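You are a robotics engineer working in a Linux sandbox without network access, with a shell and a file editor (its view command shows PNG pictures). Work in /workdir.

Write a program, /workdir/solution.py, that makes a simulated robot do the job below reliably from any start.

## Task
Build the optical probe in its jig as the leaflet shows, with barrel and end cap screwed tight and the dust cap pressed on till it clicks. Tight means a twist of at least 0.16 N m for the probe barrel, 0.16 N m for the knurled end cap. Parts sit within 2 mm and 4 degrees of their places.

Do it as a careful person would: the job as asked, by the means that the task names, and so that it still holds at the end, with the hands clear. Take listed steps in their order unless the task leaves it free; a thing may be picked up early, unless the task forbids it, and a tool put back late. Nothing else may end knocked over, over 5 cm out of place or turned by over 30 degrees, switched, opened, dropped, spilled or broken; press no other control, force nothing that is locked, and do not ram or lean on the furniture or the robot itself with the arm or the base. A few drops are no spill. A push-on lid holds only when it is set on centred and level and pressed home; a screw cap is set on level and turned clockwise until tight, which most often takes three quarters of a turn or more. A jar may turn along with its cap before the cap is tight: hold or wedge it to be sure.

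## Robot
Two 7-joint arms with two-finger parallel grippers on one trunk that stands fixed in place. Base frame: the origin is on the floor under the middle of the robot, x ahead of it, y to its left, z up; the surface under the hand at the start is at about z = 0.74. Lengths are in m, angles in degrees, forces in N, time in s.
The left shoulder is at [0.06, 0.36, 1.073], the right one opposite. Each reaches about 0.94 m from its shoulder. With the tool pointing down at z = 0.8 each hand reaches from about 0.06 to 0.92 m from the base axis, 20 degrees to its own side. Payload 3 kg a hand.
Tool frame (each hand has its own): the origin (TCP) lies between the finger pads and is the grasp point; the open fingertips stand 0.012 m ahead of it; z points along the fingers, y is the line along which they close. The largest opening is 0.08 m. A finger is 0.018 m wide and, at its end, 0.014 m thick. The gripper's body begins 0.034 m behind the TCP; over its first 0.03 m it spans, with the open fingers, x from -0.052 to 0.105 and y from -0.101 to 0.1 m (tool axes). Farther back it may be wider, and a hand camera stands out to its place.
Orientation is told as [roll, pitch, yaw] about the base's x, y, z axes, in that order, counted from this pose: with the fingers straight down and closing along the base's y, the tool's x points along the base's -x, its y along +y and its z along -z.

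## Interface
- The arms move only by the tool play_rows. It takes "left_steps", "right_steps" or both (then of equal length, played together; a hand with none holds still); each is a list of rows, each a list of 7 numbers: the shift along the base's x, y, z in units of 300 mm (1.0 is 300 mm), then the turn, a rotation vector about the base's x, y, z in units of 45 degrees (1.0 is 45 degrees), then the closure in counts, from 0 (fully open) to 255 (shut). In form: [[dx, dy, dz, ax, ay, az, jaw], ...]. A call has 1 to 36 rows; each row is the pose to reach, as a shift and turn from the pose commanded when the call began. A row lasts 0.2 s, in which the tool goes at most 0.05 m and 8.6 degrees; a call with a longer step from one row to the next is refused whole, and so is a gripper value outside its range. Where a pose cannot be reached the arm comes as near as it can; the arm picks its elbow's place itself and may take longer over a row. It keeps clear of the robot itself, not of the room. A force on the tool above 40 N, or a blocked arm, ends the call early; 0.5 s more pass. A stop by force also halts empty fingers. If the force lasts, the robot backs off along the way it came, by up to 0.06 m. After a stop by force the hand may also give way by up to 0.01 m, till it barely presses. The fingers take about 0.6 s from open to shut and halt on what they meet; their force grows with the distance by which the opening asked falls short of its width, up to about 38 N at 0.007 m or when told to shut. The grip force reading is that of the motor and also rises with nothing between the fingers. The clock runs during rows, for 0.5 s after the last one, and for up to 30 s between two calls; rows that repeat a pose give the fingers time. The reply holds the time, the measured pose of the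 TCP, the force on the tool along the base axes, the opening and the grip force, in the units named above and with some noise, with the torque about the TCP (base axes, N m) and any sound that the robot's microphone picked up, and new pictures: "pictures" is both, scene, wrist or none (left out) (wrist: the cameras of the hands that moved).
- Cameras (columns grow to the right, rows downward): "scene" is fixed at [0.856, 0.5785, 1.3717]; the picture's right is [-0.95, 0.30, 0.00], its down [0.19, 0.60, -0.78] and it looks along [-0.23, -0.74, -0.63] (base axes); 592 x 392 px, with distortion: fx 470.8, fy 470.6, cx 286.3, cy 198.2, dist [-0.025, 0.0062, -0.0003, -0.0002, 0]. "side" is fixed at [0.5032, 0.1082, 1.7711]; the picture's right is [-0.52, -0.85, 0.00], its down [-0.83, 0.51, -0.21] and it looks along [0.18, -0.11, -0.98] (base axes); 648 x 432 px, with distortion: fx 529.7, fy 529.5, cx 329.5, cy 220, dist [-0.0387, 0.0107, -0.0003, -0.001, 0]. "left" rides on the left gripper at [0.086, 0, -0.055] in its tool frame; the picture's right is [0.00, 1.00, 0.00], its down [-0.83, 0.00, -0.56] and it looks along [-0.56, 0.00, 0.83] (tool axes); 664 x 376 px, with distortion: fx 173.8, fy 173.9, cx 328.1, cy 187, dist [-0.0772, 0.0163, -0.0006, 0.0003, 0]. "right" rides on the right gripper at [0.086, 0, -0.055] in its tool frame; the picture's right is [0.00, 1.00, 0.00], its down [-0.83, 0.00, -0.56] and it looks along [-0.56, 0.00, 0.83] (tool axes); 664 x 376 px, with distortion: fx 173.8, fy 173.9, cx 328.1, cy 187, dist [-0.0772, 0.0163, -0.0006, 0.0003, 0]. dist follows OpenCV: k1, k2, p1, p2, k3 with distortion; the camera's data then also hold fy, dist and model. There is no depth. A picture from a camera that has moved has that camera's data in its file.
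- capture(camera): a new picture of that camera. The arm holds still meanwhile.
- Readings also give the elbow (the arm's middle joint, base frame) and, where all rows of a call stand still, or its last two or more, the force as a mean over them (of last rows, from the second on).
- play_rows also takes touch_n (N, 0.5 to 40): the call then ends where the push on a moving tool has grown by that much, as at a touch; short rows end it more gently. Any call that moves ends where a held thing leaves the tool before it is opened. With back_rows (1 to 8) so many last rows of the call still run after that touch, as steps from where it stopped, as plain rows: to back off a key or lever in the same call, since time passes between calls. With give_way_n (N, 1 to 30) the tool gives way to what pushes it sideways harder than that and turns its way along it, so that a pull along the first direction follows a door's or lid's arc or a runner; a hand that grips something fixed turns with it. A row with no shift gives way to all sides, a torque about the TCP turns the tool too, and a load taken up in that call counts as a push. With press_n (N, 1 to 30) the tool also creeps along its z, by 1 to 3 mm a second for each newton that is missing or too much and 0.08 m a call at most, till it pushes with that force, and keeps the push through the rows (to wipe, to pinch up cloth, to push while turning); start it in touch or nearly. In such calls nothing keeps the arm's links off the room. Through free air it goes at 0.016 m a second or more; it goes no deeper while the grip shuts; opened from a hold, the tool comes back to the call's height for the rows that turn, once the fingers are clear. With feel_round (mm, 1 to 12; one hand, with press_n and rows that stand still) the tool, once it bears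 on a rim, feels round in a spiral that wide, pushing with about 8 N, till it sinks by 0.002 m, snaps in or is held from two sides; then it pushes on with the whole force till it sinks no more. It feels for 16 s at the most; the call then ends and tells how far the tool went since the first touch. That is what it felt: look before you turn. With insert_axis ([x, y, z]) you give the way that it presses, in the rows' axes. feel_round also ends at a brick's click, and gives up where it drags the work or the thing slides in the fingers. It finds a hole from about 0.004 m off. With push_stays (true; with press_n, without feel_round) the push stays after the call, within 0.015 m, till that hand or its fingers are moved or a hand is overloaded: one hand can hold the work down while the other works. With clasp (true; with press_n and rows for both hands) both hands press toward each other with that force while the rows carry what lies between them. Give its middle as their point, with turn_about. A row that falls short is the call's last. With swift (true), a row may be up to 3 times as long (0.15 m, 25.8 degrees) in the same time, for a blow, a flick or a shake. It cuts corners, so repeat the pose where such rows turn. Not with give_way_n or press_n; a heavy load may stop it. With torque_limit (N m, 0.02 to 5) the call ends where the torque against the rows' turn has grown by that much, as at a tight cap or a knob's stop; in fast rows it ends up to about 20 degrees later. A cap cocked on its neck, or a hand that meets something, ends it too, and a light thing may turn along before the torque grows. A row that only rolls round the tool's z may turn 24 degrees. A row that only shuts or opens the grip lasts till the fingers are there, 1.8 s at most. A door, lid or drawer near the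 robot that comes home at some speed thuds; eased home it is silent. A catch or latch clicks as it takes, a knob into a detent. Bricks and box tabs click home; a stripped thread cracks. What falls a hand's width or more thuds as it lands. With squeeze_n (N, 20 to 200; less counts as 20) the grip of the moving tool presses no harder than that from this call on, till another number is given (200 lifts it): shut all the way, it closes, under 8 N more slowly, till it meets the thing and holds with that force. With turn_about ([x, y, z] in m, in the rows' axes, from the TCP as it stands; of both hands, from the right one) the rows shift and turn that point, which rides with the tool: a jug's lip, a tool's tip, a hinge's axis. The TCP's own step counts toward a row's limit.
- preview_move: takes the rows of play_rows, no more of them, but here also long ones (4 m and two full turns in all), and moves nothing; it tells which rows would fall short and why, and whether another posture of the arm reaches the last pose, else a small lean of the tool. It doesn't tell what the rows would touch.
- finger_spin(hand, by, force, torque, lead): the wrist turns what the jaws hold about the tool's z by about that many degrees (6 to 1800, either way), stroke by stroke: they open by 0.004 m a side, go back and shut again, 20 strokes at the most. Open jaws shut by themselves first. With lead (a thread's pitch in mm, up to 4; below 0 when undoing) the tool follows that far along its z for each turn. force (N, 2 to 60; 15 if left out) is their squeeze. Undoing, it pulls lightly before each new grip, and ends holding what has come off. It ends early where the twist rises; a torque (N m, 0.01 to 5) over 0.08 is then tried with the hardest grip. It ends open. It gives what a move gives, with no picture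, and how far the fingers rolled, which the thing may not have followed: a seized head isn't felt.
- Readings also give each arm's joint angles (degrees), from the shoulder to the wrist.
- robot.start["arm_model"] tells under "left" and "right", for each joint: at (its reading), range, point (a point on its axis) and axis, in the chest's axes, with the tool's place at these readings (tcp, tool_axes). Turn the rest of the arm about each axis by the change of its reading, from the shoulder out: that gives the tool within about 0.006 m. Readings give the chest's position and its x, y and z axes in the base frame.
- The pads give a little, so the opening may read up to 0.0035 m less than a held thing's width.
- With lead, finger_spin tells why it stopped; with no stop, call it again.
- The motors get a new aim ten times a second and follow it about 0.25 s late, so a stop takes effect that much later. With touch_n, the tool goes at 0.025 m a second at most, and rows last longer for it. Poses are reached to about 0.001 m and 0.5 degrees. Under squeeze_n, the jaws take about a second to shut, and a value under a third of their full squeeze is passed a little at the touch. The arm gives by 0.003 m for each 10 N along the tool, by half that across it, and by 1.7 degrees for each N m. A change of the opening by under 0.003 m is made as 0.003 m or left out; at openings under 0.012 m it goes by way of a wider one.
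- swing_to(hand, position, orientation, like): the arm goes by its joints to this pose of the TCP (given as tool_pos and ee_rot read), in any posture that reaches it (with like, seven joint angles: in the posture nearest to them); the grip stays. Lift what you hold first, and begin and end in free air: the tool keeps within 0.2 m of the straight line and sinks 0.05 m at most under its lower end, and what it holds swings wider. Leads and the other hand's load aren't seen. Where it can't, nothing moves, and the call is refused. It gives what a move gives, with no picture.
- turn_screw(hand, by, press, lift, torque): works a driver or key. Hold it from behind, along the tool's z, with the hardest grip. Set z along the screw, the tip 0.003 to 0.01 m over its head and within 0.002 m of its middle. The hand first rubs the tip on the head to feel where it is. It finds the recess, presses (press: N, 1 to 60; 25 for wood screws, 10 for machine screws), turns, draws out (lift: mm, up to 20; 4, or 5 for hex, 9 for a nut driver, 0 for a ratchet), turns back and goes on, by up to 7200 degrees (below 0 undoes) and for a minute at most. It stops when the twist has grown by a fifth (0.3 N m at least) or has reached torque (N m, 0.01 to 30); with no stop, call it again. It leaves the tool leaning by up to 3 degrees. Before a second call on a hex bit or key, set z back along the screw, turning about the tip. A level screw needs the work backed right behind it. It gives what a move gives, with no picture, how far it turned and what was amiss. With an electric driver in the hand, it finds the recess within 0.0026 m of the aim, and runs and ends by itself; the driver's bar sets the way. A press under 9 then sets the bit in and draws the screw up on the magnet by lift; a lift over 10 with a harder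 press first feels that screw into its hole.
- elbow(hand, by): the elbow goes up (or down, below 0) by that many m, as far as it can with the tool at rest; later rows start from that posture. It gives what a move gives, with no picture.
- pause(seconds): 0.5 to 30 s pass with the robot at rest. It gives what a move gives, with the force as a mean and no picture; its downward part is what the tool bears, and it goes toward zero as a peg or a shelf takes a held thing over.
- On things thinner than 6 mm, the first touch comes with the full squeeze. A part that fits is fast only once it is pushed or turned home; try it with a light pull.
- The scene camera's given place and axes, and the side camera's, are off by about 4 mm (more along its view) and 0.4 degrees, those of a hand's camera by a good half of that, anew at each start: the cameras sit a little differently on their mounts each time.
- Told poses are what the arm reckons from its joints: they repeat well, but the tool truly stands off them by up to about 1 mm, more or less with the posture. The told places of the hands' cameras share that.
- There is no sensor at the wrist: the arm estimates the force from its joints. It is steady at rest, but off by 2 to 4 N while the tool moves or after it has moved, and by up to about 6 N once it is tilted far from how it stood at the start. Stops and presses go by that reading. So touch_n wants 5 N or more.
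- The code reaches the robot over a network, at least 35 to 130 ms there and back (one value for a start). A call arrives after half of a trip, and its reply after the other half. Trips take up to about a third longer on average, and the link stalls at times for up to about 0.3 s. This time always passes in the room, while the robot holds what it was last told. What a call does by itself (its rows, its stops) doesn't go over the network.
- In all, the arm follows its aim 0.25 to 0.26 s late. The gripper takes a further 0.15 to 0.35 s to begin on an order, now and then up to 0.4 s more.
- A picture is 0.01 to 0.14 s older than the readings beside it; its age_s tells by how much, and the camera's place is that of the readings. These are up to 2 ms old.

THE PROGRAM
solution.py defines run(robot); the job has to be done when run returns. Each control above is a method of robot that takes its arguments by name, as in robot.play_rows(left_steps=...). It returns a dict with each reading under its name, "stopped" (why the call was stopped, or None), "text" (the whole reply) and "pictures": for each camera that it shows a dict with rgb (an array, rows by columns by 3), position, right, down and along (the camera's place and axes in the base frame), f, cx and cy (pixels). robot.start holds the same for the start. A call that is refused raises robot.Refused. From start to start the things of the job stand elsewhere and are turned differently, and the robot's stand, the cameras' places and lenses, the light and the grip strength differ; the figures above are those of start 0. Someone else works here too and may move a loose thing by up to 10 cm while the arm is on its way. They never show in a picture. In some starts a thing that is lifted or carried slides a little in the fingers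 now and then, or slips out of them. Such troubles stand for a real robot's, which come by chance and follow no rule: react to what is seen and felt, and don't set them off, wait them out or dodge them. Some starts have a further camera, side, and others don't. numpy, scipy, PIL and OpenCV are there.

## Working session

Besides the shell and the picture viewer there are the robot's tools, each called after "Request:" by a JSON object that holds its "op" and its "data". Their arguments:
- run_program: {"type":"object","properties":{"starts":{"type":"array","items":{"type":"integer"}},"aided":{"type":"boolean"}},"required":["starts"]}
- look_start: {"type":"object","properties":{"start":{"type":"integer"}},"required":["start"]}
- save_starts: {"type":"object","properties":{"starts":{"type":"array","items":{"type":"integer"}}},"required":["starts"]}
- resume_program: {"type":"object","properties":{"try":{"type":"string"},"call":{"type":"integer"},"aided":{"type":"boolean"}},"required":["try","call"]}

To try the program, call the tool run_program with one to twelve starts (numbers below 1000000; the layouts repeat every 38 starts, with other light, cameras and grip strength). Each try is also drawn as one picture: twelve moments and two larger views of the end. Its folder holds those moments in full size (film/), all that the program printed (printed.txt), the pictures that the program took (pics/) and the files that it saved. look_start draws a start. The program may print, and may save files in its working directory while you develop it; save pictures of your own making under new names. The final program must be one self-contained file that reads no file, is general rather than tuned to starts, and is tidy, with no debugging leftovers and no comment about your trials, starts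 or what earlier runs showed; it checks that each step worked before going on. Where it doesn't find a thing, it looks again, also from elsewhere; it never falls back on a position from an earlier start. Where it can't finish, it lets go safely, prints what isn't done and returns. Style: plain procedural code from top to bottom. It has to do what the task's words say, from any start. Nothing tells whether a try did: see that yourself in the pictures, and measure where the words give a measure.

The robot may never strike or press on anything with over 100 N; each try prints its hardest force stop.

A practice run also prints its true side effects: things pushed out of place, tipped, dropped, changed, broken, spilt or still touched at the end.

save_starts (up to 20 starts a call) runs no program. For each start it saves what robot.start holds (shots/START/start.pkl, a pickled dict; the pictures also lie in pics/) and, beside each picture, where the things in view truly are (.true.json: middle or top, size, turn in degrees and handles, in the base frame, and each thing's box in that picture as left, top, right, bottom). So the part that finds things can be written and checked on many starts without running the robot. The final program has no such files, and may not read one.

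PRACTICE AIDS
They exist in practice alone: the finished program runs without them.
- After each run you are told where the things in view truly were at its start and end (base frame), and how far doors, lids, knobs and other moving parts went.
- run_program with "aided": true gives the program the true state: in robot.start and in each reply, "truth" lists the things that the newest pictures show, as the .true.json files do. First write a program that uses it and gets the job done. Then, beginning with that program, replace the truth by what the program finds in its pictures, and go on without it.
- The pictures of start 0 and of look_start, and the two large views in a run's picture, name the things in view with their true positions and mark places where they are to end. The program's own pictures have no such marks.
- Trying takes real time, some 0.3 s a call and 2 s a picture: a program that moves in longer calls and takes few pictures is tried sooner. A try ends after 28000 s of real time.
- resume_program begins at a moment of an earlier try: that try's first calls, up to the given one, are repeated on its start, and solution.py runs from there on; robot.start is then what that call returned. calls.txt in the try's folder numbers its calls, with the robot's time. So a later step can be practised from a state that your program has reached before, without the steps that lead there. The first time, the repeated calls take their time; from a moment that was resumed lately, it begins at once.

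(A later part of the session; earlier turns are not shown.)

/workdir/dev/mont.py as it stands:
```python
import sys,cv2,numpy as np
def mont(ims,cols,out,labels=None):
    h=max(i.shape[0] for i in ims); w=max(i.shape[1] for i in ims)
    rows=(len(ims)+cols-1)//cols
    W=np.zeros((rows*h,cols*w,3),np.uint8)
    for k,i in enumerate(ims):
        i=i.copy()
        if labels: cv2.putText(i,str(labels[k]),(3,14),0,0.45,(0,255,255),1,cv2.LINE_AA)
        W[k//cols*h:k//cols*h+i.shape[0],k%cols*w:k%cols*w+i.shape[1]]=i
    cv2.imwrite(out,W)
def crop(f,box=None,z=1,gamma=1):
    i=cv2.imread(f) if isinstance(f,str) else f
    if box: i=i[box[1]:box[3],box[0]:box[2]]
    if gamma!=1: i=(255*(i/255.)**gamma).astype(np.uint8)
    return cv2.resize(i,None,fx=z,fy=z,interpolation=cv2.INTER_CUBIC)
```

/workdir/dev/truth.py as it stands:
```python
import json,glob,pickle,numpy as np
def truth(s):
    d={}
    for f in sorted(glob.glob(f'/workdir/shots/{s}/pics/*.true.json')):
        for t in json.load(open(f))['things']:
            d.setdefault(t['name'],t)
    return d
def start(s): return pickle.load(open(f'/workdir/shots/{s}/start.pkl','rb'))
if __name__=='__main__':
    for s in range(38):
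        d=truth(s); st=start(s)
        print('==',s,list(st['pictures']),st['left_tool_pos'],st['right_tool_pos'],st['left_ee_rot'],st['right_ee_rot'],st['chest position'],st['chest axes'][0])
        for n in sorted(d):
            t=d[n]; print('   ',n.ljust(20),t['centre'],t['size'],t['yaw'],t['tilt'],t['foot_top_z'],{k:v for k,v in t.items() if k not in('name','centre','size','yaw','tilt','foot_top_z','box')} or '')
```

```bash
cd /workdir && cat src/e_steps.py
```

```text
# ---------------------------------------------------------------- looking for things

def survey_stances(offset):
    return [(hand, stance_at([x - offset, y + offset, 0.97])) for hand, x, y in [
        ("left", 0.47, 0.22), ("left", 0.72, 0.22), ("right", 0.72, -0.1), ("right", 0.47, -0.1),
        ("right", 0.47, -0.42), ("right", 0.72, -0.42)]]


def survey():
    """Finds the leaflet, the jig and the parts from above; the hands stay clear of all meanwhile."""
    views = []
    for offset in (0.0, 0.05):
        for hand, stance in survey_stances(offset):
            park(OTHER[hand])
            go_straight(hand, stance)
            views.append(look(hand))
        leaflet_score, state["leaflet"] = find_leaflet(views)
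        jig_score, state["jig"] = best_of(map(find_jig, views))
        if leaflet_score > 0.3 and jig_score > 0.2:
            update_map(views)
            return
    raise Trouble("the jig and the leaflet were not found")


def viewpoint(place, yaw, height, aside=0.012):
    """The stance that puts the camera at this height over the place, a little to one side."""
    stance = stance_at(place + height * UP, yaw)
    stance[:3] -= axes_of(stance) @ (CAMERA - [aside, 0, 0])
    return stance


def look_at(place, height, beyond=0.0, like=None):
    """Looks down on the place, with the right hand and a yaw like the given one if it can.

    `beyond` moves the place down the picture.
    """
    for aside, rise, hand in product((0.012, 0.05, 0.1), (0, 0.04, 0.08, 0.14), ("right", "left")):
        wanted = stance_of(hand)[3] if like is None else like
        for yaw in sorted(yaws_at(hand, place), key=lambda yaw: abs(yaw - wanted)):
            stance = viewpoint(place, yaw, height + rise, aside + beyond)
            if room(hand, stance, 0.08, floor=0.055) > 0.015 and route(hand, stance_of(hand), stance, 0.08):
                travel(hand, stance)
                return look(hand)
    raise Trouble("no camera gets over that place")


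def measure_jig():
    """Views the socket from several sides, which also tells how the right camera sits on the hand."""
    for height in (0.1, 0.12, 0.14):
        views = []
        for yaw, aside in [(0, 0.012), (0, 0.086), (75, 0.012), (150, 0.012), (150, 0.086)]:
            stance = viewpoint(state["jig"], yaw, height, aside)
            if room("right", stance, 0.08) > 0.01:
                travel("right", stance)
                call("pause", seconds=0.5)
                views.append(look("right"))
        if len(views) > 2:
            centre, yaw, error, misfit = fit_socket(views, state["jig"])
            if misfit < 0.5:
                state["jig"], state["socket yaw"], state["error"]["right"] = centre, yaw, error
                return
    raise Trouble("the jig's socket could not be measured")


def look_around(offset):
    views = []
    for hand, stance in survey_stances(offset)[::-1]:
        if room(hand, stance, 0.08) > 0.015:
            travel(hand, stance)
            views.append(look(hand))
    return views


def search_rounds(name):
    """Views of where the part last was and then of all the table, with the least score that counts in them."""
    if name in state["last"]:
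        yield [look_at(at_height(state["last"].pop(name), TABLE), 0.2, 0.05)], FAINT + 0.05
    for offset in (0.0, 0.06, -0.05):
        yield look_around(offset), FAINT


def hunt(name, misses):
    """Looks for a missing part, as it last rested or else fallen over, but not at places where it was mistaken."""
    for views, faintest in search_rounds(name):
        for view, hull in product(views, misses):
            blank(view["open"], view, hull, 5)
        for rests, least in [(state["rests"][name], SEEN), (RESTS[name], faintest)]:
            state["rests"][name] = rests
            update_map(views, least)
            if name in state["loose"]:
                return
    raise Trouble(f"the {name} was not found")


def how_it_lies(view, name, place):
    """Of the poses in which a fallen part can rest, or lean on another, the one that explains the most edges."""
    view = {**view, "edges": view["edges"] * free_table(view, loose_but(name))[..., None]}
    found = [search(view, name, place, tilt) for tilt in state["rests"][name]]
    if best_of(found)[0] < SEEN and name != BARREL:
        found += [search(view, name, place, tilt) for tilt in (30, 150)]
    return best_of((score * len(outline(name, pose, view["place"])[0]) ** 0.3, pose) for score, pose in found if pose)[1]


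def locate(name):
    """The part's pose, as seen from close above."""
    misses = []
    for _ in range(6):
        if name not in state["loose"]:
            hunt(name, misses)
            misses.append(hull_of(name, state["loose"][name]))
        hull = hull_of(name, state["loose"][name])
        place = at_height(middle(name, state["loose"][name]), hull[:, 2].max())
        # Seen at the yaw of the grip, the part's place in the hand is free of the arm's own errors.
        yaws = [stance[3] for stance in straight_grasps(name, state["loose"][name])]
        view = look_at(place, 0.11, max(0, max(apart(point, place) for point in hull) - 0.03), *yaws[:1])
        update_map([view])
        if name in state["loose"] and apart(middle(name, state["loose"][name]), place) < 0.02:
            if state["rests"][name] != (0,):
                state["loose"][name] = how_it_lies(view, name, place) or state["loose"][name]
            return state["loose"][name]
    raise Trouble(f"the {name} could not be made out")


# ---------------------------------------------------------------- taking and putting down

def jaw_gap(name):
    return min(WIDTH[name] + 0.024, 0.08)


def grip_points(name, pose):
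    """Where the TCP may take the part, the best first."""
    if upright(pose):
        return [pose[0] + pose[1] * GRIP[name] * MM]
    if name == BARREL:
        return [pose[0] + (pose[1] * along + lift * UP) * MM for lift in (2, 7) for along in (GRIP[name], 82, 58, 34)]
    _, _, low, high, _ = max(TUBES[name], key=lambda tube: tube[1])
    along = GRIP[name] * MM + 0.001 if abs(pose[1][2]) < 0.7 else (low + high) / 2 * MM
    return [pose[0] + pose[1] * along + 0.004 * UP]


def grasps(hand, name, pose, tilts, parts=None, least=0.004):
    """The stances in which the hand can take the part, the best first."""
    on_end = abs(pose[1][2]) > 0.99
    yaws = yaws_at(hand, pose[0]) if on_end else bearing(pose[1]) + 180.0 * np.arange(-2, 3)
    leans = [(tilt, 0) for tilt in tilts] + [(0, roll) for roll in (-16, -8, 8, 16) if name == BARREL and not on_end]
    found = []
    for rank, point in enumerate(grip_points(name, pose)):
        for stance in (stance_at(point, yaw, *lean) for yaw in yaws for lean in leans):
            stance[2] = max(stance[2], lowest_stance(stance, body=False))
            gap = room(hand, stance, jaw_gap(name), parts=parts)
            if gap > least:
                cost = np.abs(stance[3:]) @ [1 / 15, 1, 3] + 15 * rank + 5000 * max(0.011 - gap, 0)
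                failures = sum((np.abs(stance - other) < [0.01, 0.01, 0.01, 20, 5, 5]).all()
                               for other in state["failed"])
                found.append((cost + 1000 * failures, stance))
    return [stance for _, stance in sorted(found, key=lambda one: one[0])]


def straight_grasps(name, pose):
    return grasps("right", name, pose, [0]) if upright(pose) else []


def into_tool(place, axes, pose):
    return (pose[0] - place) @ axes, pose[1] @ axes


def out_of_tool(place, axes, grasp):
    return place + axes @ grasp[0], axes @ grasp[1]


def held_pose(hand):
    return out_of_tool(*tool(hand), state["grasp"])


def take(hand, name, stance):
    """Grips the part in this stance, making sure on the way that it is still there."""
    pose = state["loose"][name]
    above = hull_of(name, pose)[:, 2].max() + 0.025 - stance[2]
    state["failed"].append(stance)
    set_jaws(hand, jaw_gap(name))
    travel(hand, raised(stance, above))
    score, seen = best_shift({**look(hand), "paint": None}, name, pose, 0.012, 0.001)
    rough = hand == "left" or name != BARREL and not upright(pose)
    if score < FAINT or apart(seen[0], pose[0]) > (0.011 if rough else 0.005):
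        raise Trouble(f"the {name} is no longer where it was")
    if rough:
        sideways = axes_of(stance)[:, 1] * (axes_of(stance)[:, 1] @ (seen[0] - pose[0]))
        stance, pose = stance + stance_at(sideways), (pose[0] + sideways, pose[1])
    settle(hand, raised(stance, above))
    if shift(hand, -above * UP, 0.005, touch_n=9):
        raise Trouble(f"the hand met something beside the {name}")
    set_jaws(hand, 0)
    if abs(opening_of(hand) - WIDTH[name] + 0.0015) > 0.004:
        raise Trouble(f"the {name} is not between the fingers")
    state["failed"].pop()
    del state["loose"][name]
    foot, axis = into_tool(*tool(hand), pose)
    state["held"][hand], state["grasp"] = name, (foot * [1, 0, 1], unit(axis * [1, 0, 1]))


def check_grasp():
    """Looks where the right hand holds its part, which can slide out between the pads; returns the view."""
    name, view, axes = state["held"]["right"], look("right"), tool("right")[1]
    foot, axis = held_pose("right")
    slides = np.array([[0, y, z] for y in range(-3, 4) for z in np.arange(-2, 12, 0.5)]) * MM
    scores = match({**view, "paint": None}, name, (foot, axis), slides @ axes.T) - 8 * np.linalg.norm(slides, axis=1)
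    seen, _ = fit([view], name, (foot + axes @ slides[scores.argmax()], axis), np.c_[axes.T[1:], np.zeros((2, 3))],
                  reaches=(2, 1.5, 1.5))[0]
    (x, y, z), (_, across, out) = state["grasp"][0], (seen - foot) @ axes
    if name != DUST_CAP:  # the fingers hide its sides
        state["midline"] = y + across
    state["grasp"] = np.array([x, state["midline"], z + out * (out > MM)]), state["grasp"][1]
    return view


def let_go(hand, rise):
    """Opens the jaws a little and lifts the hand off the part."""
    name = state["held"].pop(hand)
    set_jaws(hand, WIDTH[name] + 0.016)
    shift(hand, rise * UP)


def stack_before(name):
    """The poses that the parts before this one will have in the jig."""
    poses, top = {}, state["jig"]
    for below in ORDER[:ORDER.index(name)]:
        poses[below] = top - SINK[below] * MM * UP, UP
        top = top_of(below, poses[below])
    return poses


def gets_at(name, pose, hands):
    """Whether one of the hands will have ample room to take the part when its turn comes."""
    parts = {**loose_but(name), **stack_before(name)}
    return any(grasps(hand, name, pose, [0] if upright(pose) else [-20, 0, 20], parts, 0.01) for hand in hands)


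def spots_for(hand, name, grasp, tilt, near):
    """Stances that put the held part on free table in easy reach of the right hand, nearest first."""
    others = {**state["built"], **loose_but(name)}
    spots = table_grid((0.6, -0.2), 0.45, 0.03, TABLE + 0.02).reshape(-1, 3)
    span = np.linalg.norm((spots - shoulder("right"))[:, :2], axis=1)
    spots = spots[(spots[:, 0] > 0.41) & (spots[:, 1] > -0.56) & (span > 0.42) & (span < 0.7)
                  & (np.linalg.norm(spots - state["jig"], axis=1) > 0.19)]
    gaps = distances(spots, others) - max(RADIUS[name], HEIGHT[name] / 2)
    free = [spot for spot in spots[gaps > 0.025] if all(apart(spot, failed) > 0.08 for failed in state["failed"])]
    for spot in sorted(free, key=lambda spot: apart(spot, near)):
        sideways = abs(tilt) > 25 or (axes_of(stance_at(near[:3], 0, tilt)) @ grasp[1])[2] < 0.9
        for yaw in sorted(yaws_at(hand, spot, 180 if sideways else 30), key=lambda yaw: abs(yaw - near[3])):
            axes = axes_of(stance_at(spot, yaw, tilt))
            pose = resting(name, spot, axes @ grasp[1])
            stance = stance_at(pose[0] - axes @ grasp[0], yaw, tilt)
            stance[2] += np.clip(lowest_stance(stance) - stance[2], 0, 0.012)
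            if room(hand, stance, WIDTH[name] + 0.016, parts=others) > 0.015 and gets_at(name, pose, ["right"]):
                yield stance


def put_down(hand, stance):
    """Lowers the held part onto the table by feel and lets it go."""
    name = state["held"][hand]
    travel(hand, raised(stance, 0.06))
    if shift(hand, -0.048 * UP, 0.005, touch_n=9):
        state["failed"].append(stance)
        raise Trouble(f"something is in the way of the {name}")
    if not shift(hand, -0.02 * UP, 0.001, touch_n=6) and tool(hand)[0][2] > stance[2]:
        raise Trouble(f"the {name} did not reach the table")
    pose = held_pose(hand)
    tilt = min(RESTS[name], key=lambda tilt: abs(tilt - angle_between(pose[1], UP)) - 30 * (tilt == 0))
    let_go(hand, hull_of(name, pose)[:, 2].max() + 0.03 - tool(hand)[0][2])
    state["loose"][name] = resting(name, middle(name, pose), leaning(bearing(pose[1]), tilt))


def moves_for(name, pose, stand):
    """Hands with stances to take and to put down, those first that turn the part most toward upright."""
    slant = angle_between(pose[1], UP)
    goal = 0 if slant < 125 else 90
    shorts = (0, 5) if name == BARREL else (0, 10, 15, 20, 25)  # it falls the rest of the way
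    turns = [slant - goal - short for short in shorts] if slant > 5 and stand else []
    tilts = range(-40, 61, 10 if name == BARREL or slant < 5 else 5)
    options = [(hand, stance) for hand in ("right", "left") for stance in grasps(hand, name, pose, tilts)]
    for turn in turns + [0]:
        choices = []
        for rank, (hand, stance) in enumerate(options):
            tilt = stance[4] - turn * (1 if pose[1] @ heading(stance[3]) > 0 else -1)
            choices.append((max(abs(tilt), 1.5 * abs(stance[4])) + rank / 10, hand, stance, tilt))
        for _, hand, stance, tilt in sorted(choices, key=lambda one: one[0]):
            if abs(tilt) < 80:
                grasp = into_tool(stance[:3], axes_of(stance), pose)
                for _, target in zip(range(3), spots_for(hand, name, grasp, tilt, stance)):
                    yield hand, stance, target


def plan_move(name, pose, stand):
    """The first of the moves for which there is a free way, or None."""
    for hand, stance, target in moves_for(name, pose, stand):
        load = [hull_of(name, into_tool(stance[:3], axes_of(stance), pose))]
        state["loose"].pop(name)
        way = route(hand, stance, target, WIDTH[name], load, 0.5)
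        state["loose"][name] = pose
        if way:
            return hand, stance, target
    return None


def move_aside(name, pose, stand=True):
    """Puts the part where the right hand gets at it well, and turns it upright or toward that."""
    plan = plan_move(name, pose, stand)
    if plan is None:
        raise Trouble(f"there is no way to take the {name}")
    hand, stance, target = plan
    take(hand, name, stance)
    state["rests"][name] = (0,) if upright(pose) else RESTS[name]
    put_down(hand, target)


def fetch(name):
    """Ends with the part upright in the right hand, gripped from straight above."""
    for _ in range(5):
        pose = locate(name)
        straight = straight_grasps(name, pose)
        if straight:
            take("right", name, straight[0])
            return
        move_aside(name, pose)
    raise Trouble(f"the {name} could not be stood upright within reach")
```

```bash
cd /workdir && cat src/f_build.py; cat dev/hooks.py
```

```text
# ---------------------------------------------------------------- building

def seat_of(name):
    """The foot of the part once it is home; it draws a stack that has drifted back to the jig's axis."""
    if name == NOSE:
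        return state["jig"] - SINK[name] * MM * UP
    below = ORDER[ORDER.index(name) - 1]
    top = top_of(below, state["built"][below])
    drift = at_height(top - state["jig"], 0)
    return top - drift * min(1, MM / max(np.linalg.norm(drift), 1e-6)) - SINK[name] * MM * UP


def plumb_tilt():
    """The hand's tilt at which the held part stands upright."""
    return float(np.degrees(np.arctan2(state["grasp"][1][0], -state["grasp"][1][2])))


def bring_over(name, yaw, gap, aside=0.0):
    """Holds the part upright with its foot this far above the mouth that it goes into."""
    stance = stance_at(seat_of(name) + (SINK[name] * MM + gap) * UP + aside, yaw, plumb_tilt())
    stance[:3] -= axes_of(stance) @ state["grasp"][0]
    if apart(stance, tool("right")[0]) < 0.01:
        go_straight("right", stance)
    else:
        travel("right", stance)
    settle("right", stance)


def left_to_go(name):
    """How far the held part can still be pushed down."""
    return held_pose("right")[0][2] - seat_of(name)[2] - LOOSE.get(name, 0)


def press(force, rows, **options):
    return play("right", [np.zeros(6)] * rows, press_n=force, **options)


def pressed_in(name):
    """Presses the part down till it sinks no more; returns whether that is all the way."""
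    for _ in range(7):
        before = min(left_to_go(name), SINK[name] * MM - LOOSE.get(name, 0))
        press(10, int(np.clip(8 + left_to_go(name) / 0.002, 8, 24)))
        if left_to_go(name) < 0.002:
            return True
        if left_to_go(name) > before - 0.002:
            break
    check_grasp()
    return left_to_go(name) < 0.002


def push_in(name):
    """Presses the part in, trying places farther and farther aside while it stands on the rim."""
    bring_over(name, 0, 0.012)
    check_grasp()
    for aside in [0.0, *(1.5 * MM * spokes(UP, 6)), *(3 * MM * spokes(UP, 12))]:
        bring_over(name, 0, 0.004, aside)
        if pressed_in(name):
            return
    raise Trouble(f"the {name} did not go in")


def hex_yaw():
    """The hand's yaw, nearest to straight, at which the held nose's flats line up with the socket's."""
    turns, scores = np.arange(0, 60, 0.5), 0
    for gap in (0.05, 0.02):
        bring_over(NOSE, 0, gap)
        scores = scores + hex_scores(check_grasp(), held_pose("right"), turns + stance_of("right")[3])
    return wrapped(state["socket yaw"] - turns[scores.argmax()], 60)


def key_in():
    """Presses the nose into the socket, trying yaws farther and farther off while it does not sink."""
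    for offset in (0, -21, 21):
        yaw = hex_yaw() + offset
        for turn in (0, -3, 3, -6, 6, -9, 9):
            bring_over(NOSE, yaw + turn, 0.001)
            press(10, 10)
            if left_to_go(NOSE) > 0.016:
                press(10, 12, give_way_n=2)
            if left_to_go(NOSE) < 0.016 and pressed_in(NOSE):
                return
    raise Trouble(f"the {NOSE} did not go in")


def reach_round(name, proud):
    """Lowers the open jaws round the part, which stands this far above its seat."""
    set_jaws("right", jaw_gap(name))
    travel("right", stance_at(seat_of(name) + (proud + GRIP[name] * MM + 0.035) * UP))
    if shift("right", -0.035 * UP, 0.005, touch_n=9):
        raise Trouble(f"the hand met something beside the {name}")


def screw(name, sense):
    """Screws the part down (sense 1) or backs it off (-1) and lifts the open hand; returns whether it got tight."""
    reach_round(name, LOOSE[name])
    for _ in range(2 + sense):
        stopped = call("finger_spin", hand="right", by=900 * sense, force=25, torque=TIGHT if sense > 0 else 2 * TIGHT,
                       lead=PITCH * sense)["stopped"]
        if stopped:
            break
    joints = state["now"]["right_joint angles"]
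    state["yaw"]["right"] = joints[0] + joints[2] - joints[6]  # the wrist may have rolled past half a turn
    set_jaws("right", jaw_gap(name))
    shift("right", 0.035 * UP)
    go_straight("right", stance_at(tool("right")[0]))
    return "torque asked" in (stopped or "")


def take_off(name, proud):
    """Takes hold of a part that sits loosely and badly on the stack."""
    reach_round(name, proud / 2)
    set_jaws("right", 0)
    state["rests"][name] = RESTS[name]
    if opening_of("right") > WIDTH[name] - 0.012:
        state["held"]["right"], state["grasp"] = name, (np.array([0, 0, GRIP[name] * MM]), -UP)


def feel_top(name, force, above=0.0):
    """Presses on the part's top with the fingertips; returns how far it stands above its seat.

    With `above`, the hand feels its way down from so much higher, and on past where the part should be.
    """
    level, gap = seat_of(name)[2] + FACE[name] + 0.012, 0 if name == DUST_CAP else 0.03
    stance = stance_at(at_height(seat_of(name), level + 0.009 + above), 0 if above else stance_of("right")[3])
    if above:
        travel("right", stance)
    else:
        go_straight("right", stance)
    set_jaws("right", gap)
    if opening_of("right") > gap + 0.004:
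        set_jaws("right", jaw_gap(name))
        raise Trouble(f"the fingers caught on the {name}")
    if above:
        shift("right", -above * UP, 0.004, touch_n=6)
    press(force, 25 if above or force > 10 else 12)
    proud = tool("right")[0][2] - level
    shift("right", (0.03 - min(proud, 0)) * UP)
    return proud


def seen_in_seat(name):
    """The part's pose as a view from above shows it in its seat."""
    view = look_at(top_of(name, (seat_of(name), UP)), 0.1, like=0)
    score, pose = polish(view, name, best_shift(view, name, (seat_of(name), UP), 0.003, 0.0005)[1])
    if score < FAINT or apart(pose[0], state["jig"]) > 0.004:
        raise Trouble(f"the {name} does not show in its seat")
    return fit([view], name, pose, FLAT, RIMS[name][:2])[0]


def insert(name):
    """Fetches the part, sets it into or over the one before, and lets it go."""
    fetch(name)
    if name == NOSE:
        key_in()
    else:
        push_in(name)
    if name == DUST_CAP and not state["clicked"]:
        press(18, 15)
    let_go("right", 0.03)


def finish(name):
    """Screws or presses the part home, and checks that by feel and by sight."""
    tight = name in THREADED and screw(name, 1)
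    proud = feel_top(name, 28 if name == DUST_CAP else 8)
    fast = state["clicked"] if name == DUST_CAP else tight
    if abs(proud) < HOME and (fast or name not in LOOSE):
        state["built"][name] = seen_in_seat(name)
        return
    if tight and proud > HOME:
        screw(name, -1)
    elif not fast and proud > max(HOME, LOOSE.get(name, 0) - MM):
        take_off(name, proud)
    raise Trouble(f"the {name} is not home")


def clear_round_jig(name):
    """Moves the later parts aside that the growing stack would put out of reach."""
    for later in ORDER[ORDER.index(name) + 1:]:
        pose = state["loose"].get(later)
        if pose and not gets_at(later, pose, SIDE) and plan_move(later, pose, False):
            move_aside(later, locate(later), stand=False)


def make_safe():
    """Frees the hands after a step went wrong: a held part goes back on the table."""
    for hand in SIDE:
        if hand in state["held"]:
            tilt = plumb_tilt() if abs(plumb_tilt() - stance_of(hand)[4]) < 45 else stance_of(hand)[4]
            target = next(spots_for(hand, state["held"][hand], state["grasp"], tilt, stance_of(hand)), None)
            if target is None:
                raise Trouble(f"there is no free spot for the {state['held'][hand]}")
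            put_down(hand, target)
        elif room(hand, stance_of(hand), opening_of(hand), floor=0.04, ease=0) < 0.02:
            set_jaws(hand, max(opening_of(hand) + 0.012, 0.06))
            shift(hand, 0.04 * UP)
            if tool(hand)[0][2] > 1.0:
                park(hand)


def review_stack(name):
    """Feels how high the stack stands; returns whether the part has ended up on it."""
    proud = feel_top(name, 8, 0.05)
    level = seat_of(name)[2] + FACE[name] + proud
    if level > seat_of(name)[2] + SINK[name] * MM + 0.003:
        state["loose"].pop(name, None)
        if proud > LOOSE.get(name, 0) + 0.003:
            take_off(name, proud)
            raise Trouble(f"the {name} sits badly on the stack")
        return True
    for below, pose in list(state["built"].items()):
        if top_of(below, pose)[2] > level + 0.003:
            del state["built"][below]
            state["last"][below], state["rests"][below] = state["jig"], RESTS[below]
    return False


def build():
    """Mounts the parts in their order; after a trouble it takes stock and tries again."""
    troubles, troubled = {name: 0 for name in ORDER}, False
    while len(state["built"]) < len(ORDER) and max(troubles.values()) < 8:
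        name = ORDER[len(state["built"])]
        try:
            if troubled:
                make_safe()
            if not (troubled and review_stack(name)):
                name = ORDER[len(state["built"])]
                if troubles[name] > 1:
                    update_map(look_around(0.0))
                clear_round_jig(name)
                insert(name)
            finish(name)
            troubled = False
        except Trouble as trouble:
            print(f"While mounting the {name}: {trouble}.")
            troubles[name] += 1
            troubled = True


def clear_hands():
    """Empties the hands and takes them away from the work."""
    for hand in SIDE:
        try:
            make_safe()
            park(hand)
        except Trouble as trouble:
            print(f"The {hand} hand is not parked: {trouble}.")


def run(robot):
    state.clear()
    state.update(robot=robot, now=dict(robot.start), held={}, built={}, loose={}, last={}, failed=[],
                 clicked=False, midline=0.0, jaw={hand: 0 for hand in SIDE}, yaw={hand: 0 for hand in SIDE},
                 error={hand: np.zeros(6) for hand in SIDE},
                 rests={name: (91,) if name == BARREL else (0,) for name in ORDER})
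    try:
        survey()
        measure_jig()
        build()
    except Trouble as trouble:
        print(f"Stopped: {trouble}.")
    if "jig" in state:
        clear_hands()
    missing = [name for name in ORDER if name not in state["built"]]
    print("Not done: " + ", ".join(missing) + "." if missing else "The probe is built.")


# ================================================================ development hooks
import pickle as _pk, time as _time, functools as _ft, sys as _sys
np.set_printoptions(suppress=True, precision=4, linewidth=200)
_log = open('log.txt', 'w'); _depth = [0]; _T = {}; _n = [0]
def _w(*a): print('%7.1f %3d' % (state['now']['t'], _n[0]), '  ' * _depth[0], *a, file=_log, flush=True)
def _f(v):
    if isinstance(v, dict): return '<view>' if 'rgb' in v else '{..}'
    if isinstance(v, (tuple, list)): return '(' + ' '.join(_f(x) for x in v[:6]) + ')'
    if isinstance(v, np.ndarray): return '[' + ' '.join('%.4g' % round(float(x), 4) for x in v.ravel()[:6]) + ']'
    if isinstance(v, float): return '%.4g' % v
    return str(v)
def _wrap(name, after=None):
    fn = globals()[name]
    def w(*a, **k):
        if name in ('insert', 'finish', 'make_safe', 'push_in', 'put_down'): _pk.dump({k: v for k, v in state.items() if k not in ('robot', 'now')}, open('s%03d.pkl' % _n[0], 'wb'))
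        _w(name, *map(_f, a), *(f'{x}={y}' for x, y in k.items())); _depth[0] += 1
        try: r = fn(*a, **k)
        except Trouble as t:
            if not getattr(t, 'told', 0): _w('TROUBLE', t); t.told = 1
            raise
        finally: _depth[0] -= 1
        extra = after(r, *a) if after else ''
        if r is not None and not isinstance(r, dict) or extra: _w('  ->', _f(r) if not isinstance(r, dict) else '', extra)
        return r
    globals()[name] = w
_call = call; ELBOW_LOG = 0.42
def call(control, **a):
    r = _call(control, **a); _n[0] += 1
    for t in r.get('truth') or []: _T[t['name']] = t
    if control == 'capture' and a['camera'] in SIDE:
        p = dict(r['pictures'][a['camera']]); h = a['camera']
        p['dev'] = dict(hand=h, tool=tool(h), opening=opening_of(h), truth=r.get('truth'), by=_sys._getframe(2).f_code.co_name,
                        state={k: (dict(v) if isinstance(v, dict) else v) for k, v in state.items() if k not in ('robot', 'now')})
        del p['rgb']; _pk.dump(p, open('v%03d.pkl' % _n[0], 'wb'))
    if 'ound' in r['text'] or 'click' in r['text'] or 'thud' in r['text']: _w('  SOUND', [l for l in r['text'].split('\n') if 'ound' in l or 'click' in l or 'thud' in l])
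    snd = {k: v for k, v in r.items() if 'sound' in k or 'heard' in k}
    if r.get('stopped') and 'as much as was asked' not in r['stopped'] or snd: _w('  !', control, (r.get('stopped') or '')[:150], snd or '')
    if 'left the tool' in (r.get('stopped') or ''): _w('  slip at', _st('left'), _st('right'))
    if 'leant' in r['text']: _w('  LEANT', [l for l in r['text'].split('\n') if 'leant' in l])
    if r.get('left_elbow', [0, 0])[1] > ELBOW_LOG and ('left_steps' in a or a.get('hand') == 'left'): _w('  ELBOW', control, r['left_elbow'], r['left_joint angles'], _f(stance_of('left')))
    if control == 'finger_spin': _w('  spin', r['fingers rolled'], r['strokes'], _st())
    return r
def _err(name, pose):
    t = _T.get(name)
    if not t or pose is None: return ''
    return 'truth err %s tilt %s/%.0f' % (((middle(name, pose) - t['centre']) * 1000).round(1), t['tilt'], angle_between(pose[1], UP)) + (' az %.0f' % wrapped(bearing(pose[1]) - t['yaw']) if t['tilt'] > 20 else '')
def _st(h='right'): return '%s F%s o=%.4f' % (_f(stance_of(h)), state['now'][h + '_contact_force'], opening_of(h))
_after = dict(locate=lambda r, n: _err(n, r), survey=lambda r: ' '.join(n.split()[-2][:4] + ':' + ('%.0f' % (1000 * apart(middle(n, state['loose'][n]), _T[n]['centre'])) if n in _T else 'ok') if n in state['loose'] else n + ':MISSING' for n in ORDER),
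              measure_jig=lambda r: '%s %.1f %s' % (state['jig'], state['socket yaw'], (state['error']['right'] * 1000).round(1)),
              take=lambda r, h, n, s: 'grasp %s o=%.4f' % (_f(state['grasp']), opening_of(h)),
              check_grasp=lambda r, h='right': 'slid %s ' % ((state['grasp'][0] - [0, 0, GRIP[state['held'][h]] * MM]) * 1000).round(1) + _err(state['held'][h], held_pose(h)), press=lambda r, *a: 'togo %.1f %s' % (1000 * left_to_go(state['held']['right']), _st()) if 'right' in state['held'] else _st(),
              hex_yaw=lambda r: 'truth %.1f' % wrapped(state['socket yaw'] - _T[NOSE]['yaw'] + stance_of('right')[3], 60) if NOSE in _T else '',
              finish=lambda r, n: 'off %s %s' % (((state['built'][n][0] - state['jig'])[:2] * 1000).round(2), _err(n, state['built'][n])))
for _name in 'survey measure_jig hunt locate take check_grasp key_in put_down move_aside fetch push_in pressed_in press hex_yaw insert finish make_safe screw take_off feel_top review_stack wiggle'.split():
    if _name in globals(): _wrap(_name, _after.get(_name))
_route = route
def route(hand, start, goal, opening, load=(), ease=0):
    r = _route(hand, start, goal, opening, load, ease)
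    if r is None and _sys._getframe(1).f_code.co_name == 'go_round':
        z = max(start[2], goal[2]) + 0.03
        _w('NO ROUTE', hand, _f(start), _f(goal), np.array([room(hand, s, opening, load, 0.06, ease=0) for s in through([raised(start, z - start[2]), raised(goal, z - goal[2])], 0.04)]).round(3))
    return r
```

```bash
cd /workdir && cat runs/041_start126/printed.txt; head -c 9000 runs/041_start126/log.txt; ls runs/041_start126 | head -80 | tr '\n' ' '; cat dev/data.py
```

```text
While mounting the probe barrel: the hand met something beside the probe barrel.
The probe is built.
    0.0   0  survey
   23.6  14    -> None prob:6 lens:3 spac:4 aper:2 lens:4 baff:5 filt:4 pres:3 prob:3 end:4 dust:4
   23.6  14  measure_jig
   62.6  29    -> None [ 0.7117 -0.1511  0.776 ] 30.2 [ 0.5 -1.5 -0.8  2.2  5.1 -4.3]
   62.6  29  locate spacer tube
   69.9  31    -> ([0.6409 -0.1588 0.74] [0 0 1]) truth err [ 1.9 -0.8  0. ] tilt 0/0
   69.9  31  move_aside spacer tube ([0.6409 -0.1588 0.74] [0 0 1]) stand=False
   69.9  31    take right spacer tube [0.6409 -0.1588 0.763 4.099 0 0]
   82.4  40      -> None grasp ([-0.0007 0 0.0233] [0.0017 -0 -1]) o=0.0382
   82.4  40    put_down right [0.51 -0.2 0.763 19.57 0 0]
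   94.3  45  locate black baffle ring
  100.3  47    -> ([0.8446 -0.1525 0.74] [0 0 1]) truth err [ 1.6 -1.5  0. ] tilt 0/0
  100.3  47  move_aside black baffle ring ([0.8446 -0.1525 0.74] [0 0 1]) stand=False
  100.3  47    take right black baffle ring [0.8446 -0.1525 0.76 29.81 -10 0]
  117.5  56      -> None grasp ([0.0031 0 0.0197] [-0.1702 0 -0.9854]) o=0.0389
  117.5  56    put_down right [0.75 -0.38 0.76 28.34 -10 0]
  131.1  61  insert probe nose
  131.1  61    fetch probe nose
  131.1  61      locate probe nose
  134.6  63        -> ([0.6447 0.0365 0.74] [0 0 1]) truth err [ 1.7 -0.5  0.5] tilt 0/0
  134.6  63      take right probe nose [0.6447 0.0365 0.779 -10.86 0 0]
  144.8  69        -> None grasp ([0.0006 -0 0.0392] [0 0 -1]) o=0.0487
  144.8  69    key_in
  144.8  69      hex_yaw
  153.3  74        check_grasp
  153.3  75          ->  slid [0.6 0.6 0.2] truth err [ 1.2 -0.9  0.4] tilt 0/0
  159.6  80        check_grasp
  159.6  81          ->  slid [0.6 0.7 0.2] truth err [ 1.2 -0.2 -0.5] tilt 0/0
  159.6  81        -> -24.31 truth -22.4
  161.7  82      press 10 10
  164.3  83        -> None togo 20.2 [0.7122 -0.152 0.8114 -24.1 0 0] F[-3.8, 0.0, 8.7] o=0.0487
  164.3  83      press 10 12 give_way_n=2
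  167.3  84        -> None togo -0.1 [0.7117 -0.152 0.7911 -24.1 -0.1 0.2] F[0.6, 0.3, 8.6] o=0.0487
  167.3  84      pressed_in probe nose
  167.3  84        press 10 8
  169.4  85          -> None togo -0.1 [0.7117 -0.152 0.7911 -24.1 -0.2 0.2] F[0.9, 0.5, 8.1] o=0.0487
  169.4  85        -> True 
  172.6  87  finish probe nose
  172.6  87    feel_top probe nose 8
  175.3  89      press 8 12
  178.3  90        -> None [0.712 -0.1514 0.8128 -24.2 -0.1 0] F[-2.9, 0.1, 7.2] o=0.0300
  179.2  91      -> -0.0002 
  181.1  93    -> None off [-0.04 -0.24] truth err [ 1.7 -1.3  0.5] tilt 0/0
  181.1  93  insert blue lens cell
  181.1  93    fetch blue lens cell
  181.1  93      locate blue lens cell
  183.8  95        -> ([0.725 -0.297 0.74] [0 0 1]) truth err [ 1. -1.  0.] tilt 0/0
  183.8  95      take right blue lens cell [0.725 -0.297 0.76 5.41 0 0]
  195.9 104        -> None grasp ([-0.0001 -0 0.0198] [0.0017 0 -1]) o=0.0394
  195.9 104    push_in blue lens cell
  199.8 105      check_grasp
  199.8 106        ->  slid [-0.1  0.1 -0.2] truth err [ 1.6 -1.1  0.1] tilt 0/0
  205.9 111      pressed_in blue lens cell
  205.9 111        press 10 12
  208.9 112          -> None togo 0.0 [0.713 -0.1513 0.8148 0.1997 0.1 0.2] F[-2.3, -0.2, 11.4] o=0.0394
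  208.9 112        -> True 
  212.5 114  finish blue lens cell
  212.5 114    feel_top blue lens cell 8
  215.0 116      press 8 12
  218.0 117        -> None [0.7121 -0.1504 0.8288 0.301 0.3 -0.2] F[-2.0, -0.2, 8.0] o=0.0302
  218.9 118      -> -0.0002 
  220.3 120    -> None off [ 0.99 -0.1 ] truth err [ 1.7 -1.2  0. ] tilt 0/0
  220.3 120  insert spacer tube
  220.3 120    fetch spacer tube
  220.3 120      locate spacer tube
  223.5 122        -> ([0.5121 -0.2002 0.74] [0 0 1]) truth err [ 2.1 -1.2  0. ] tilt 0/0
  223.5 122      take right spacer tube [0.5121 -0.2002 0.763 4.471 0 0]
  231.1 127        -> None grasp ([-0 -0 0.0234] [0.0035 0 -1]) o=0.0391
  231.1 127    push_in spacer tube
  239.0 131      check_grasp
  239.0 132        ->  slid [-0.   0.3  0.4] truth err [ 1.8 -0.5 -0.1] tilt 0/0
  241.8 134      pressed_in spacer tube
  241.8 134        press 10 13
  245.0 135          -> None togo -0.2 [0.713 -0.1512 0.8342 0.0002 -0.1 0.1] F[0.0, 0.6, 9.3] o=0.0391
  245.0 135        -> True 
  247.7 137  finish spacer tube
  247.7 137    feel_top spacer tube 8
  250.2 139      press 8 12
  253.2 140        -> None [0.7124 -0.151 0.8487 0 -0.1 0] F[-1.6, 0.2, 7.7] o=0.0302
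  254.2 141      -> -0.0003 
  255.6 143    -> None off [ 0.88 -0.02] truth err [ 1.6 -1.1  0. ] tilt 0/0
  255.6 143  insert red aperture stop
  255.6 143    fetch red aperture stop
  255.6 143      locate red aperture stop
  258.7 145        -> ([0.6069 -0.3796 0.74] [0 0 1]) truth err [ 0.9 -0.6  0. ] tilt 0/0
  258.7 145      take right red aperture stop [0.6069 -0.3796 0.76 -2.049 0 0]
  268.5 152        -> None grasp ([-0.0002 -0 0.0195] [-0.0052 -0 -1]) o=0.0382
  268.5 152    push_in red aperture stop
  279.4 158      check_grasp
  279.4 159        ->  slid [-0.2  0.5 -0.5] truth err [ 2.1 -0.2 -0.6] tilt 0/0
  282.0 161      pressed_in red aperture stop
  282.0 161        press 10 12
  285.0 162          -> None togo -0.2 [0.7124 -0.1518 0.8503 0 -0.2 0] F[-2.6, 0.5, 9.4] o=0.0382
  285.0 162        -> True 
  287.7 164  finish red aperture stop
  287.7 164    feel_top red aperture stop 8
  290.2 166      press 8 12
  293.2 167        -> None [0.7122 -0.151 0.8605 0 -0.4 0] F[-0.7, 0.4, 6.7] o=0.0300
  294.2 168      -> -0.0005 
  295.6 170    -> None off [ 0.98 -0.48] truth err [ 1.7 -1.6  0. ] tilt 0/0
  295.6 170  insert green lens cell
  295.6 170    fetch green lens cell
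  295.6 170      locate green lens cell
  299.2 172        -> ([0.4941 -0.0551 0.74] [0 0 1]) truth err [ 2.1 -1.1  0.5] tilt 0/0
  299.2 172      take right green lens cell [0.4941 -0.0551 0.76 5.085 0 0]
  311.3 181        -> None grasp ([-0.0002 -0 0.0193] [0 -0 -1]) o=0.0389
  311.3 181    push_in green lens cell
  316.4 182      check_grasp
  316.4 183        ->  slid [-0.2  0.1 -0.7] truth err [ 2.  -1.1 -0.2] tilt 0/0
  317.9 184      pressed_in green lens cell
  317.9 184        press 10 12
  320.9 185          -> None togo 0.2 [0.7123 -0.1513 0.8625 0.0003 -0.2 0.1] F[-0.2, -0.3, 7.6] o=0.0389
  320.9 185        -> True 
  323.6 187  finish green lens cell
  323.6 187    feel_top green lens cell 8
  326.1 189      press 8 12
  329.1 190        -> None [0.7117 -0.151 0.8759 0.0003 -0.1 0.2] F[-1.1, 0.6, 7.7] o=0.0300
  330.1 191      -> -0.0001 
  331.6 193    -> None off [ 1.06 -0.39] truth err [ 1.8 -1.5  0.5] tilt 0/0
  331.6 193  insert black baffle ring
  331.6 193    fetch black baffle ring
  331.6 193      locate black baffle ring
  335.0 195        -> ([0.7511 -0.3809 0.74] [0 0 1]) truth err [ 1.1 -0.9  0. ] tilt 0/0
  335.0 195      take right black baffle ring [0.7511 -0.3809 0.76 -1.735 0 0]
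  347.2 204        -> None grasp ([-0.0006 -0 0.0196] [0 -0 -1]) o=0.0386
  347.2 204    push_in black baffle ring
  355.7 208      check_grasp
  355.7 209        ->  slid [-0.6  0.2 -0.4] truth err [ 2.1 -0.9 -0.2] tilt 0/0
  357.2 210      pressed_in black baffle ring
  357.2 210        press 10 13
  360.3 211          -> None togo 0.0 [0.7119 -0.1512 0.8776 0 -0.2 0] F[0.5, 0.1, 9.6] o=0.0386
  360.3 211        -> True 
  363.1 213  finish black baffle ring
  363.1 213    feel_top black baffle ring 8
  365.6 215      press 8 12
  368.6 216        -> None [0.7115 -0.151 0.8877 0 0 -0.1] F[-0.5, 1.1, 7.9] o=0.0298
  369.5 217      -> -0.0003 
  370.9 219    -> None off [ 0.57 -0.16] truth err [ 1.3 -1.3  0. ] tilt 0/0
  370.9 219  insert purple filter cell
  370.9 219    fetch purple filter cell
  370.9 219      locate purple filter cell
  374.3 221        -> ([0.6291 0.1255 0.74] [0 0 1]) truth err [ 2.1 -0.5  0.5] tilt 0/0
  374.3 221      take right purple filter cell [0.6291 0.1255 0.76 -4.533 0 0]
  385.0 229        -> None grasp ([0.0002 -0 0.0202] [-0.0017 0 -1]) o=0.0382
  385.0 229    push_in purple filter cell
  396.7 235      check_grasp
  396.7 236        ->  slid [0.2 0.1 0.2] truth err [ 1.4 -1.3 -0.2] tilt 0/0
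  403.0 241      pressed_in purple filter cell
  403.0 241        press 10 12
  405.9 242          -> None togo 0.1 [0.7128 -0.1511 0.8903 0.1007 -0.2 0.2] F[-0.6, 1.2, 8.8] o=0.0382
  405.9 242        -> True 
  408.8 244  finish purple filter cell
  408.8 244    feel_top purple filter cell 8
  411.3 246      press 8 12
  414.3 247        -> None [0.7122 -0.1507 0.9008 0.1007 -0.4 0.1] F[-0.8, -1.0, 7.8] o=0.0302
  415.3 248      -> -0.0002 
  416.7 250    -> None off [ 1.22 -0.5 ] truth err [ 1.9 -1.6  0.5] tilt 0/0
  416.7 250  insert pressure ring
  416.7 250    fetch pressure ring
  416.7 250      locate pressure ring
  420.0 252        -> ([0.5458 -0.1387 0.74] [0 0 1]) truth err [ 1.8 -0.7  0. ] tilt 0/0
  420.0 252      take right pressure ring [0.5458 -0.1387 0.76 -5.509 0 0]
  430.2 260        -> None grasp ([-0.0002 0 0.0199] [-0.0017 0 -1]) o=0.0389
  430.2 260    push_in pressure ring
  437.3 263      check_grasp
  437.3 264        ->  slid [-0.2  0.3 -0.1calls.txt film film.png log.txt pics printed.txt s040.pkl s056.pkl s061.pkl s087.pkl s093.pkl s104.pkl s114.pkl s120.pkl s127.pkl s137.pkl s143.pkl s152.pkl s164.pkl s170.pkl s181.pkl s187.pkl s193.pkl s204.pkl s213.pkl s219.pkl s229.pkl s244.pkl s250.pkl s260.pkl s272.pkl s278.pkl s289.pkl s300.pkl s307.pkl s318.pkl s336.pkl s352.pkl s366.pkl s377.pkl s386.pkl s400.pkl s407.pkl s421.pkl s427.pkl s428.pkl solution.py v003.pkl v005.pkl v008.pkl v010.pkl v012.pkl v014.pkl v017.pkl v020.pkl v023.pkl v026.pkl v029.pkl v031.pkl v034.pkl v047.pkl v050.pkl v063.pkl v066.pkl v075.pkl v081.pkl v093.pkl v095.pkl v098.pkl v106.pkl v120.pkl v122.pkl v125.pkl v132.pkl v143.pkl v145.pkl v148.pkl v159.pkl v170.pkl v172.pkl import sys,glob,pickle,os; sys.path.insert(0,'/workdir/dev')
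import core
from core import *
from truth import truth,start
np.set_printoptions(suppress=True,precision=3,linewidth=170)
def load(f): return pickle.load(open(f,'rb'))
def true_pose(t):
    n=t['name']; axis=leaning(t['yaw'],t['tilt']) if t['tilt']>3 else UP
    if t['tilt']<=3: return np.array([*t['centre'][:2],t['foot_top_z'][0]]),UP
    return np.array(t['centre'])-axis*HEIGHT[n]/2,axis
def tool_from(p):
    ax=np.column_stack([p['right'],p['down'],p['along']])
    C=np.array([[0,1,0],[-0.829,0,-0.559],[-0.559,0,0.829]]).T
    R=ax@C.T; return np.array(p['position'])-R@CAMERA,R
def view_of(p,err=np.zeros(6),opening=0.08):
    place,axes=tool_from(p)
    return make_view(p,err,[place+q@axes.T for q in fingers(opening)])
def run_views(d,by=None):
    vs=sorted(glob.glob(d+'/v[0-9]*.pkl'),key=lambda f:int(f.split('/v')[-1][:-4])); ps=sorted([f for f in glob.glob(d+'/pics/*.png') if '/000_' not in f and 'scene' not in f and 'side' not in f],key=lambda f:int(os.path.basename(f).split('_')[0]))
    for v,f in zip(vs,ps[len(ps)-len(vs):]):
        p=load(v)
        if by and p['dev']['by'] not in by: continue
        p['rgb']=cv2.imread(f)[...,::-1].copy(); p['file']=f; p['v']=v
        yield p
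def run_view(p):
    d=p['dev']; place,axes=d['tool']
    return make_view(p,d['state']['error'][d['hand']],[place+q@axes.T for q in fingers(d['opening'])])
def samples():
    for s in range(38):
        st=start(s); T=truth(s)
        for h in ('left','right'): yield 's%d%s'%(s,h[0]),st['pictures'][h],T
    for d in sorted(glob.glob('/workdir/runs/008*')):
        for f in sorted(glob.glob(d+'/*.pkl')):
            if f.endswith('T.pkl'): continue
            p=load(f); yield d[-2:]+os.path.basename(f)[:-4],p,{t['name']:t for t in p['reading']['truth']}
def draw(v,things,centre,half=45,z=3,label=''):
    u=project(v,np.array(centre)[None])[0]; x0,y0=int(u[0])-half,int(u[1])-half
    im=cv2.warpAffine(v['rgb'],np.float32([[z,0,-z*x0+(z-1)/2],[0,z,-z*y0+(z-1)/2]]),(2*half*z,2*half*z),flags=cv2.INTER_CUBIC)
    im=(255*(np.clip(im,0,255)/255)**0.7).astype(np.uint8)[...,::-1].copy()
    for n,pose in things:
        for q in project(v,outline(n,pose,v['place'],spacing=4)[0]):
            cv2.circle(im,(int(round((q[0]-x0)*z+(z-1)/2)),int(round((q[1]-y0)*z+(z-1)/2))),0,(0,255,255),-1)
    cv2.putText(im,label,(2,12),0,0.4,(0,255,0),1,cv2.LINE_AA)
    return im
J=load('/workdir/dev/jigs.pkl'); LF=load('/workdir/dev/leafs.pkl')
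def setup(tag):
    s=int(''.join(c for c in tag[:3] if c.isdigit())) if tag[0]=='s' and tag[1].isdigit() else int(tag[:2].replace('t',''))
    state.update(leaflet=LF[s],jig=at_height(J[s],BOSS_TOP),built={},loose={},last={},held={},failed=[],rests={n:(91,) if n==BARREL else (0,) for n in ORDER})
from mont import mont
```

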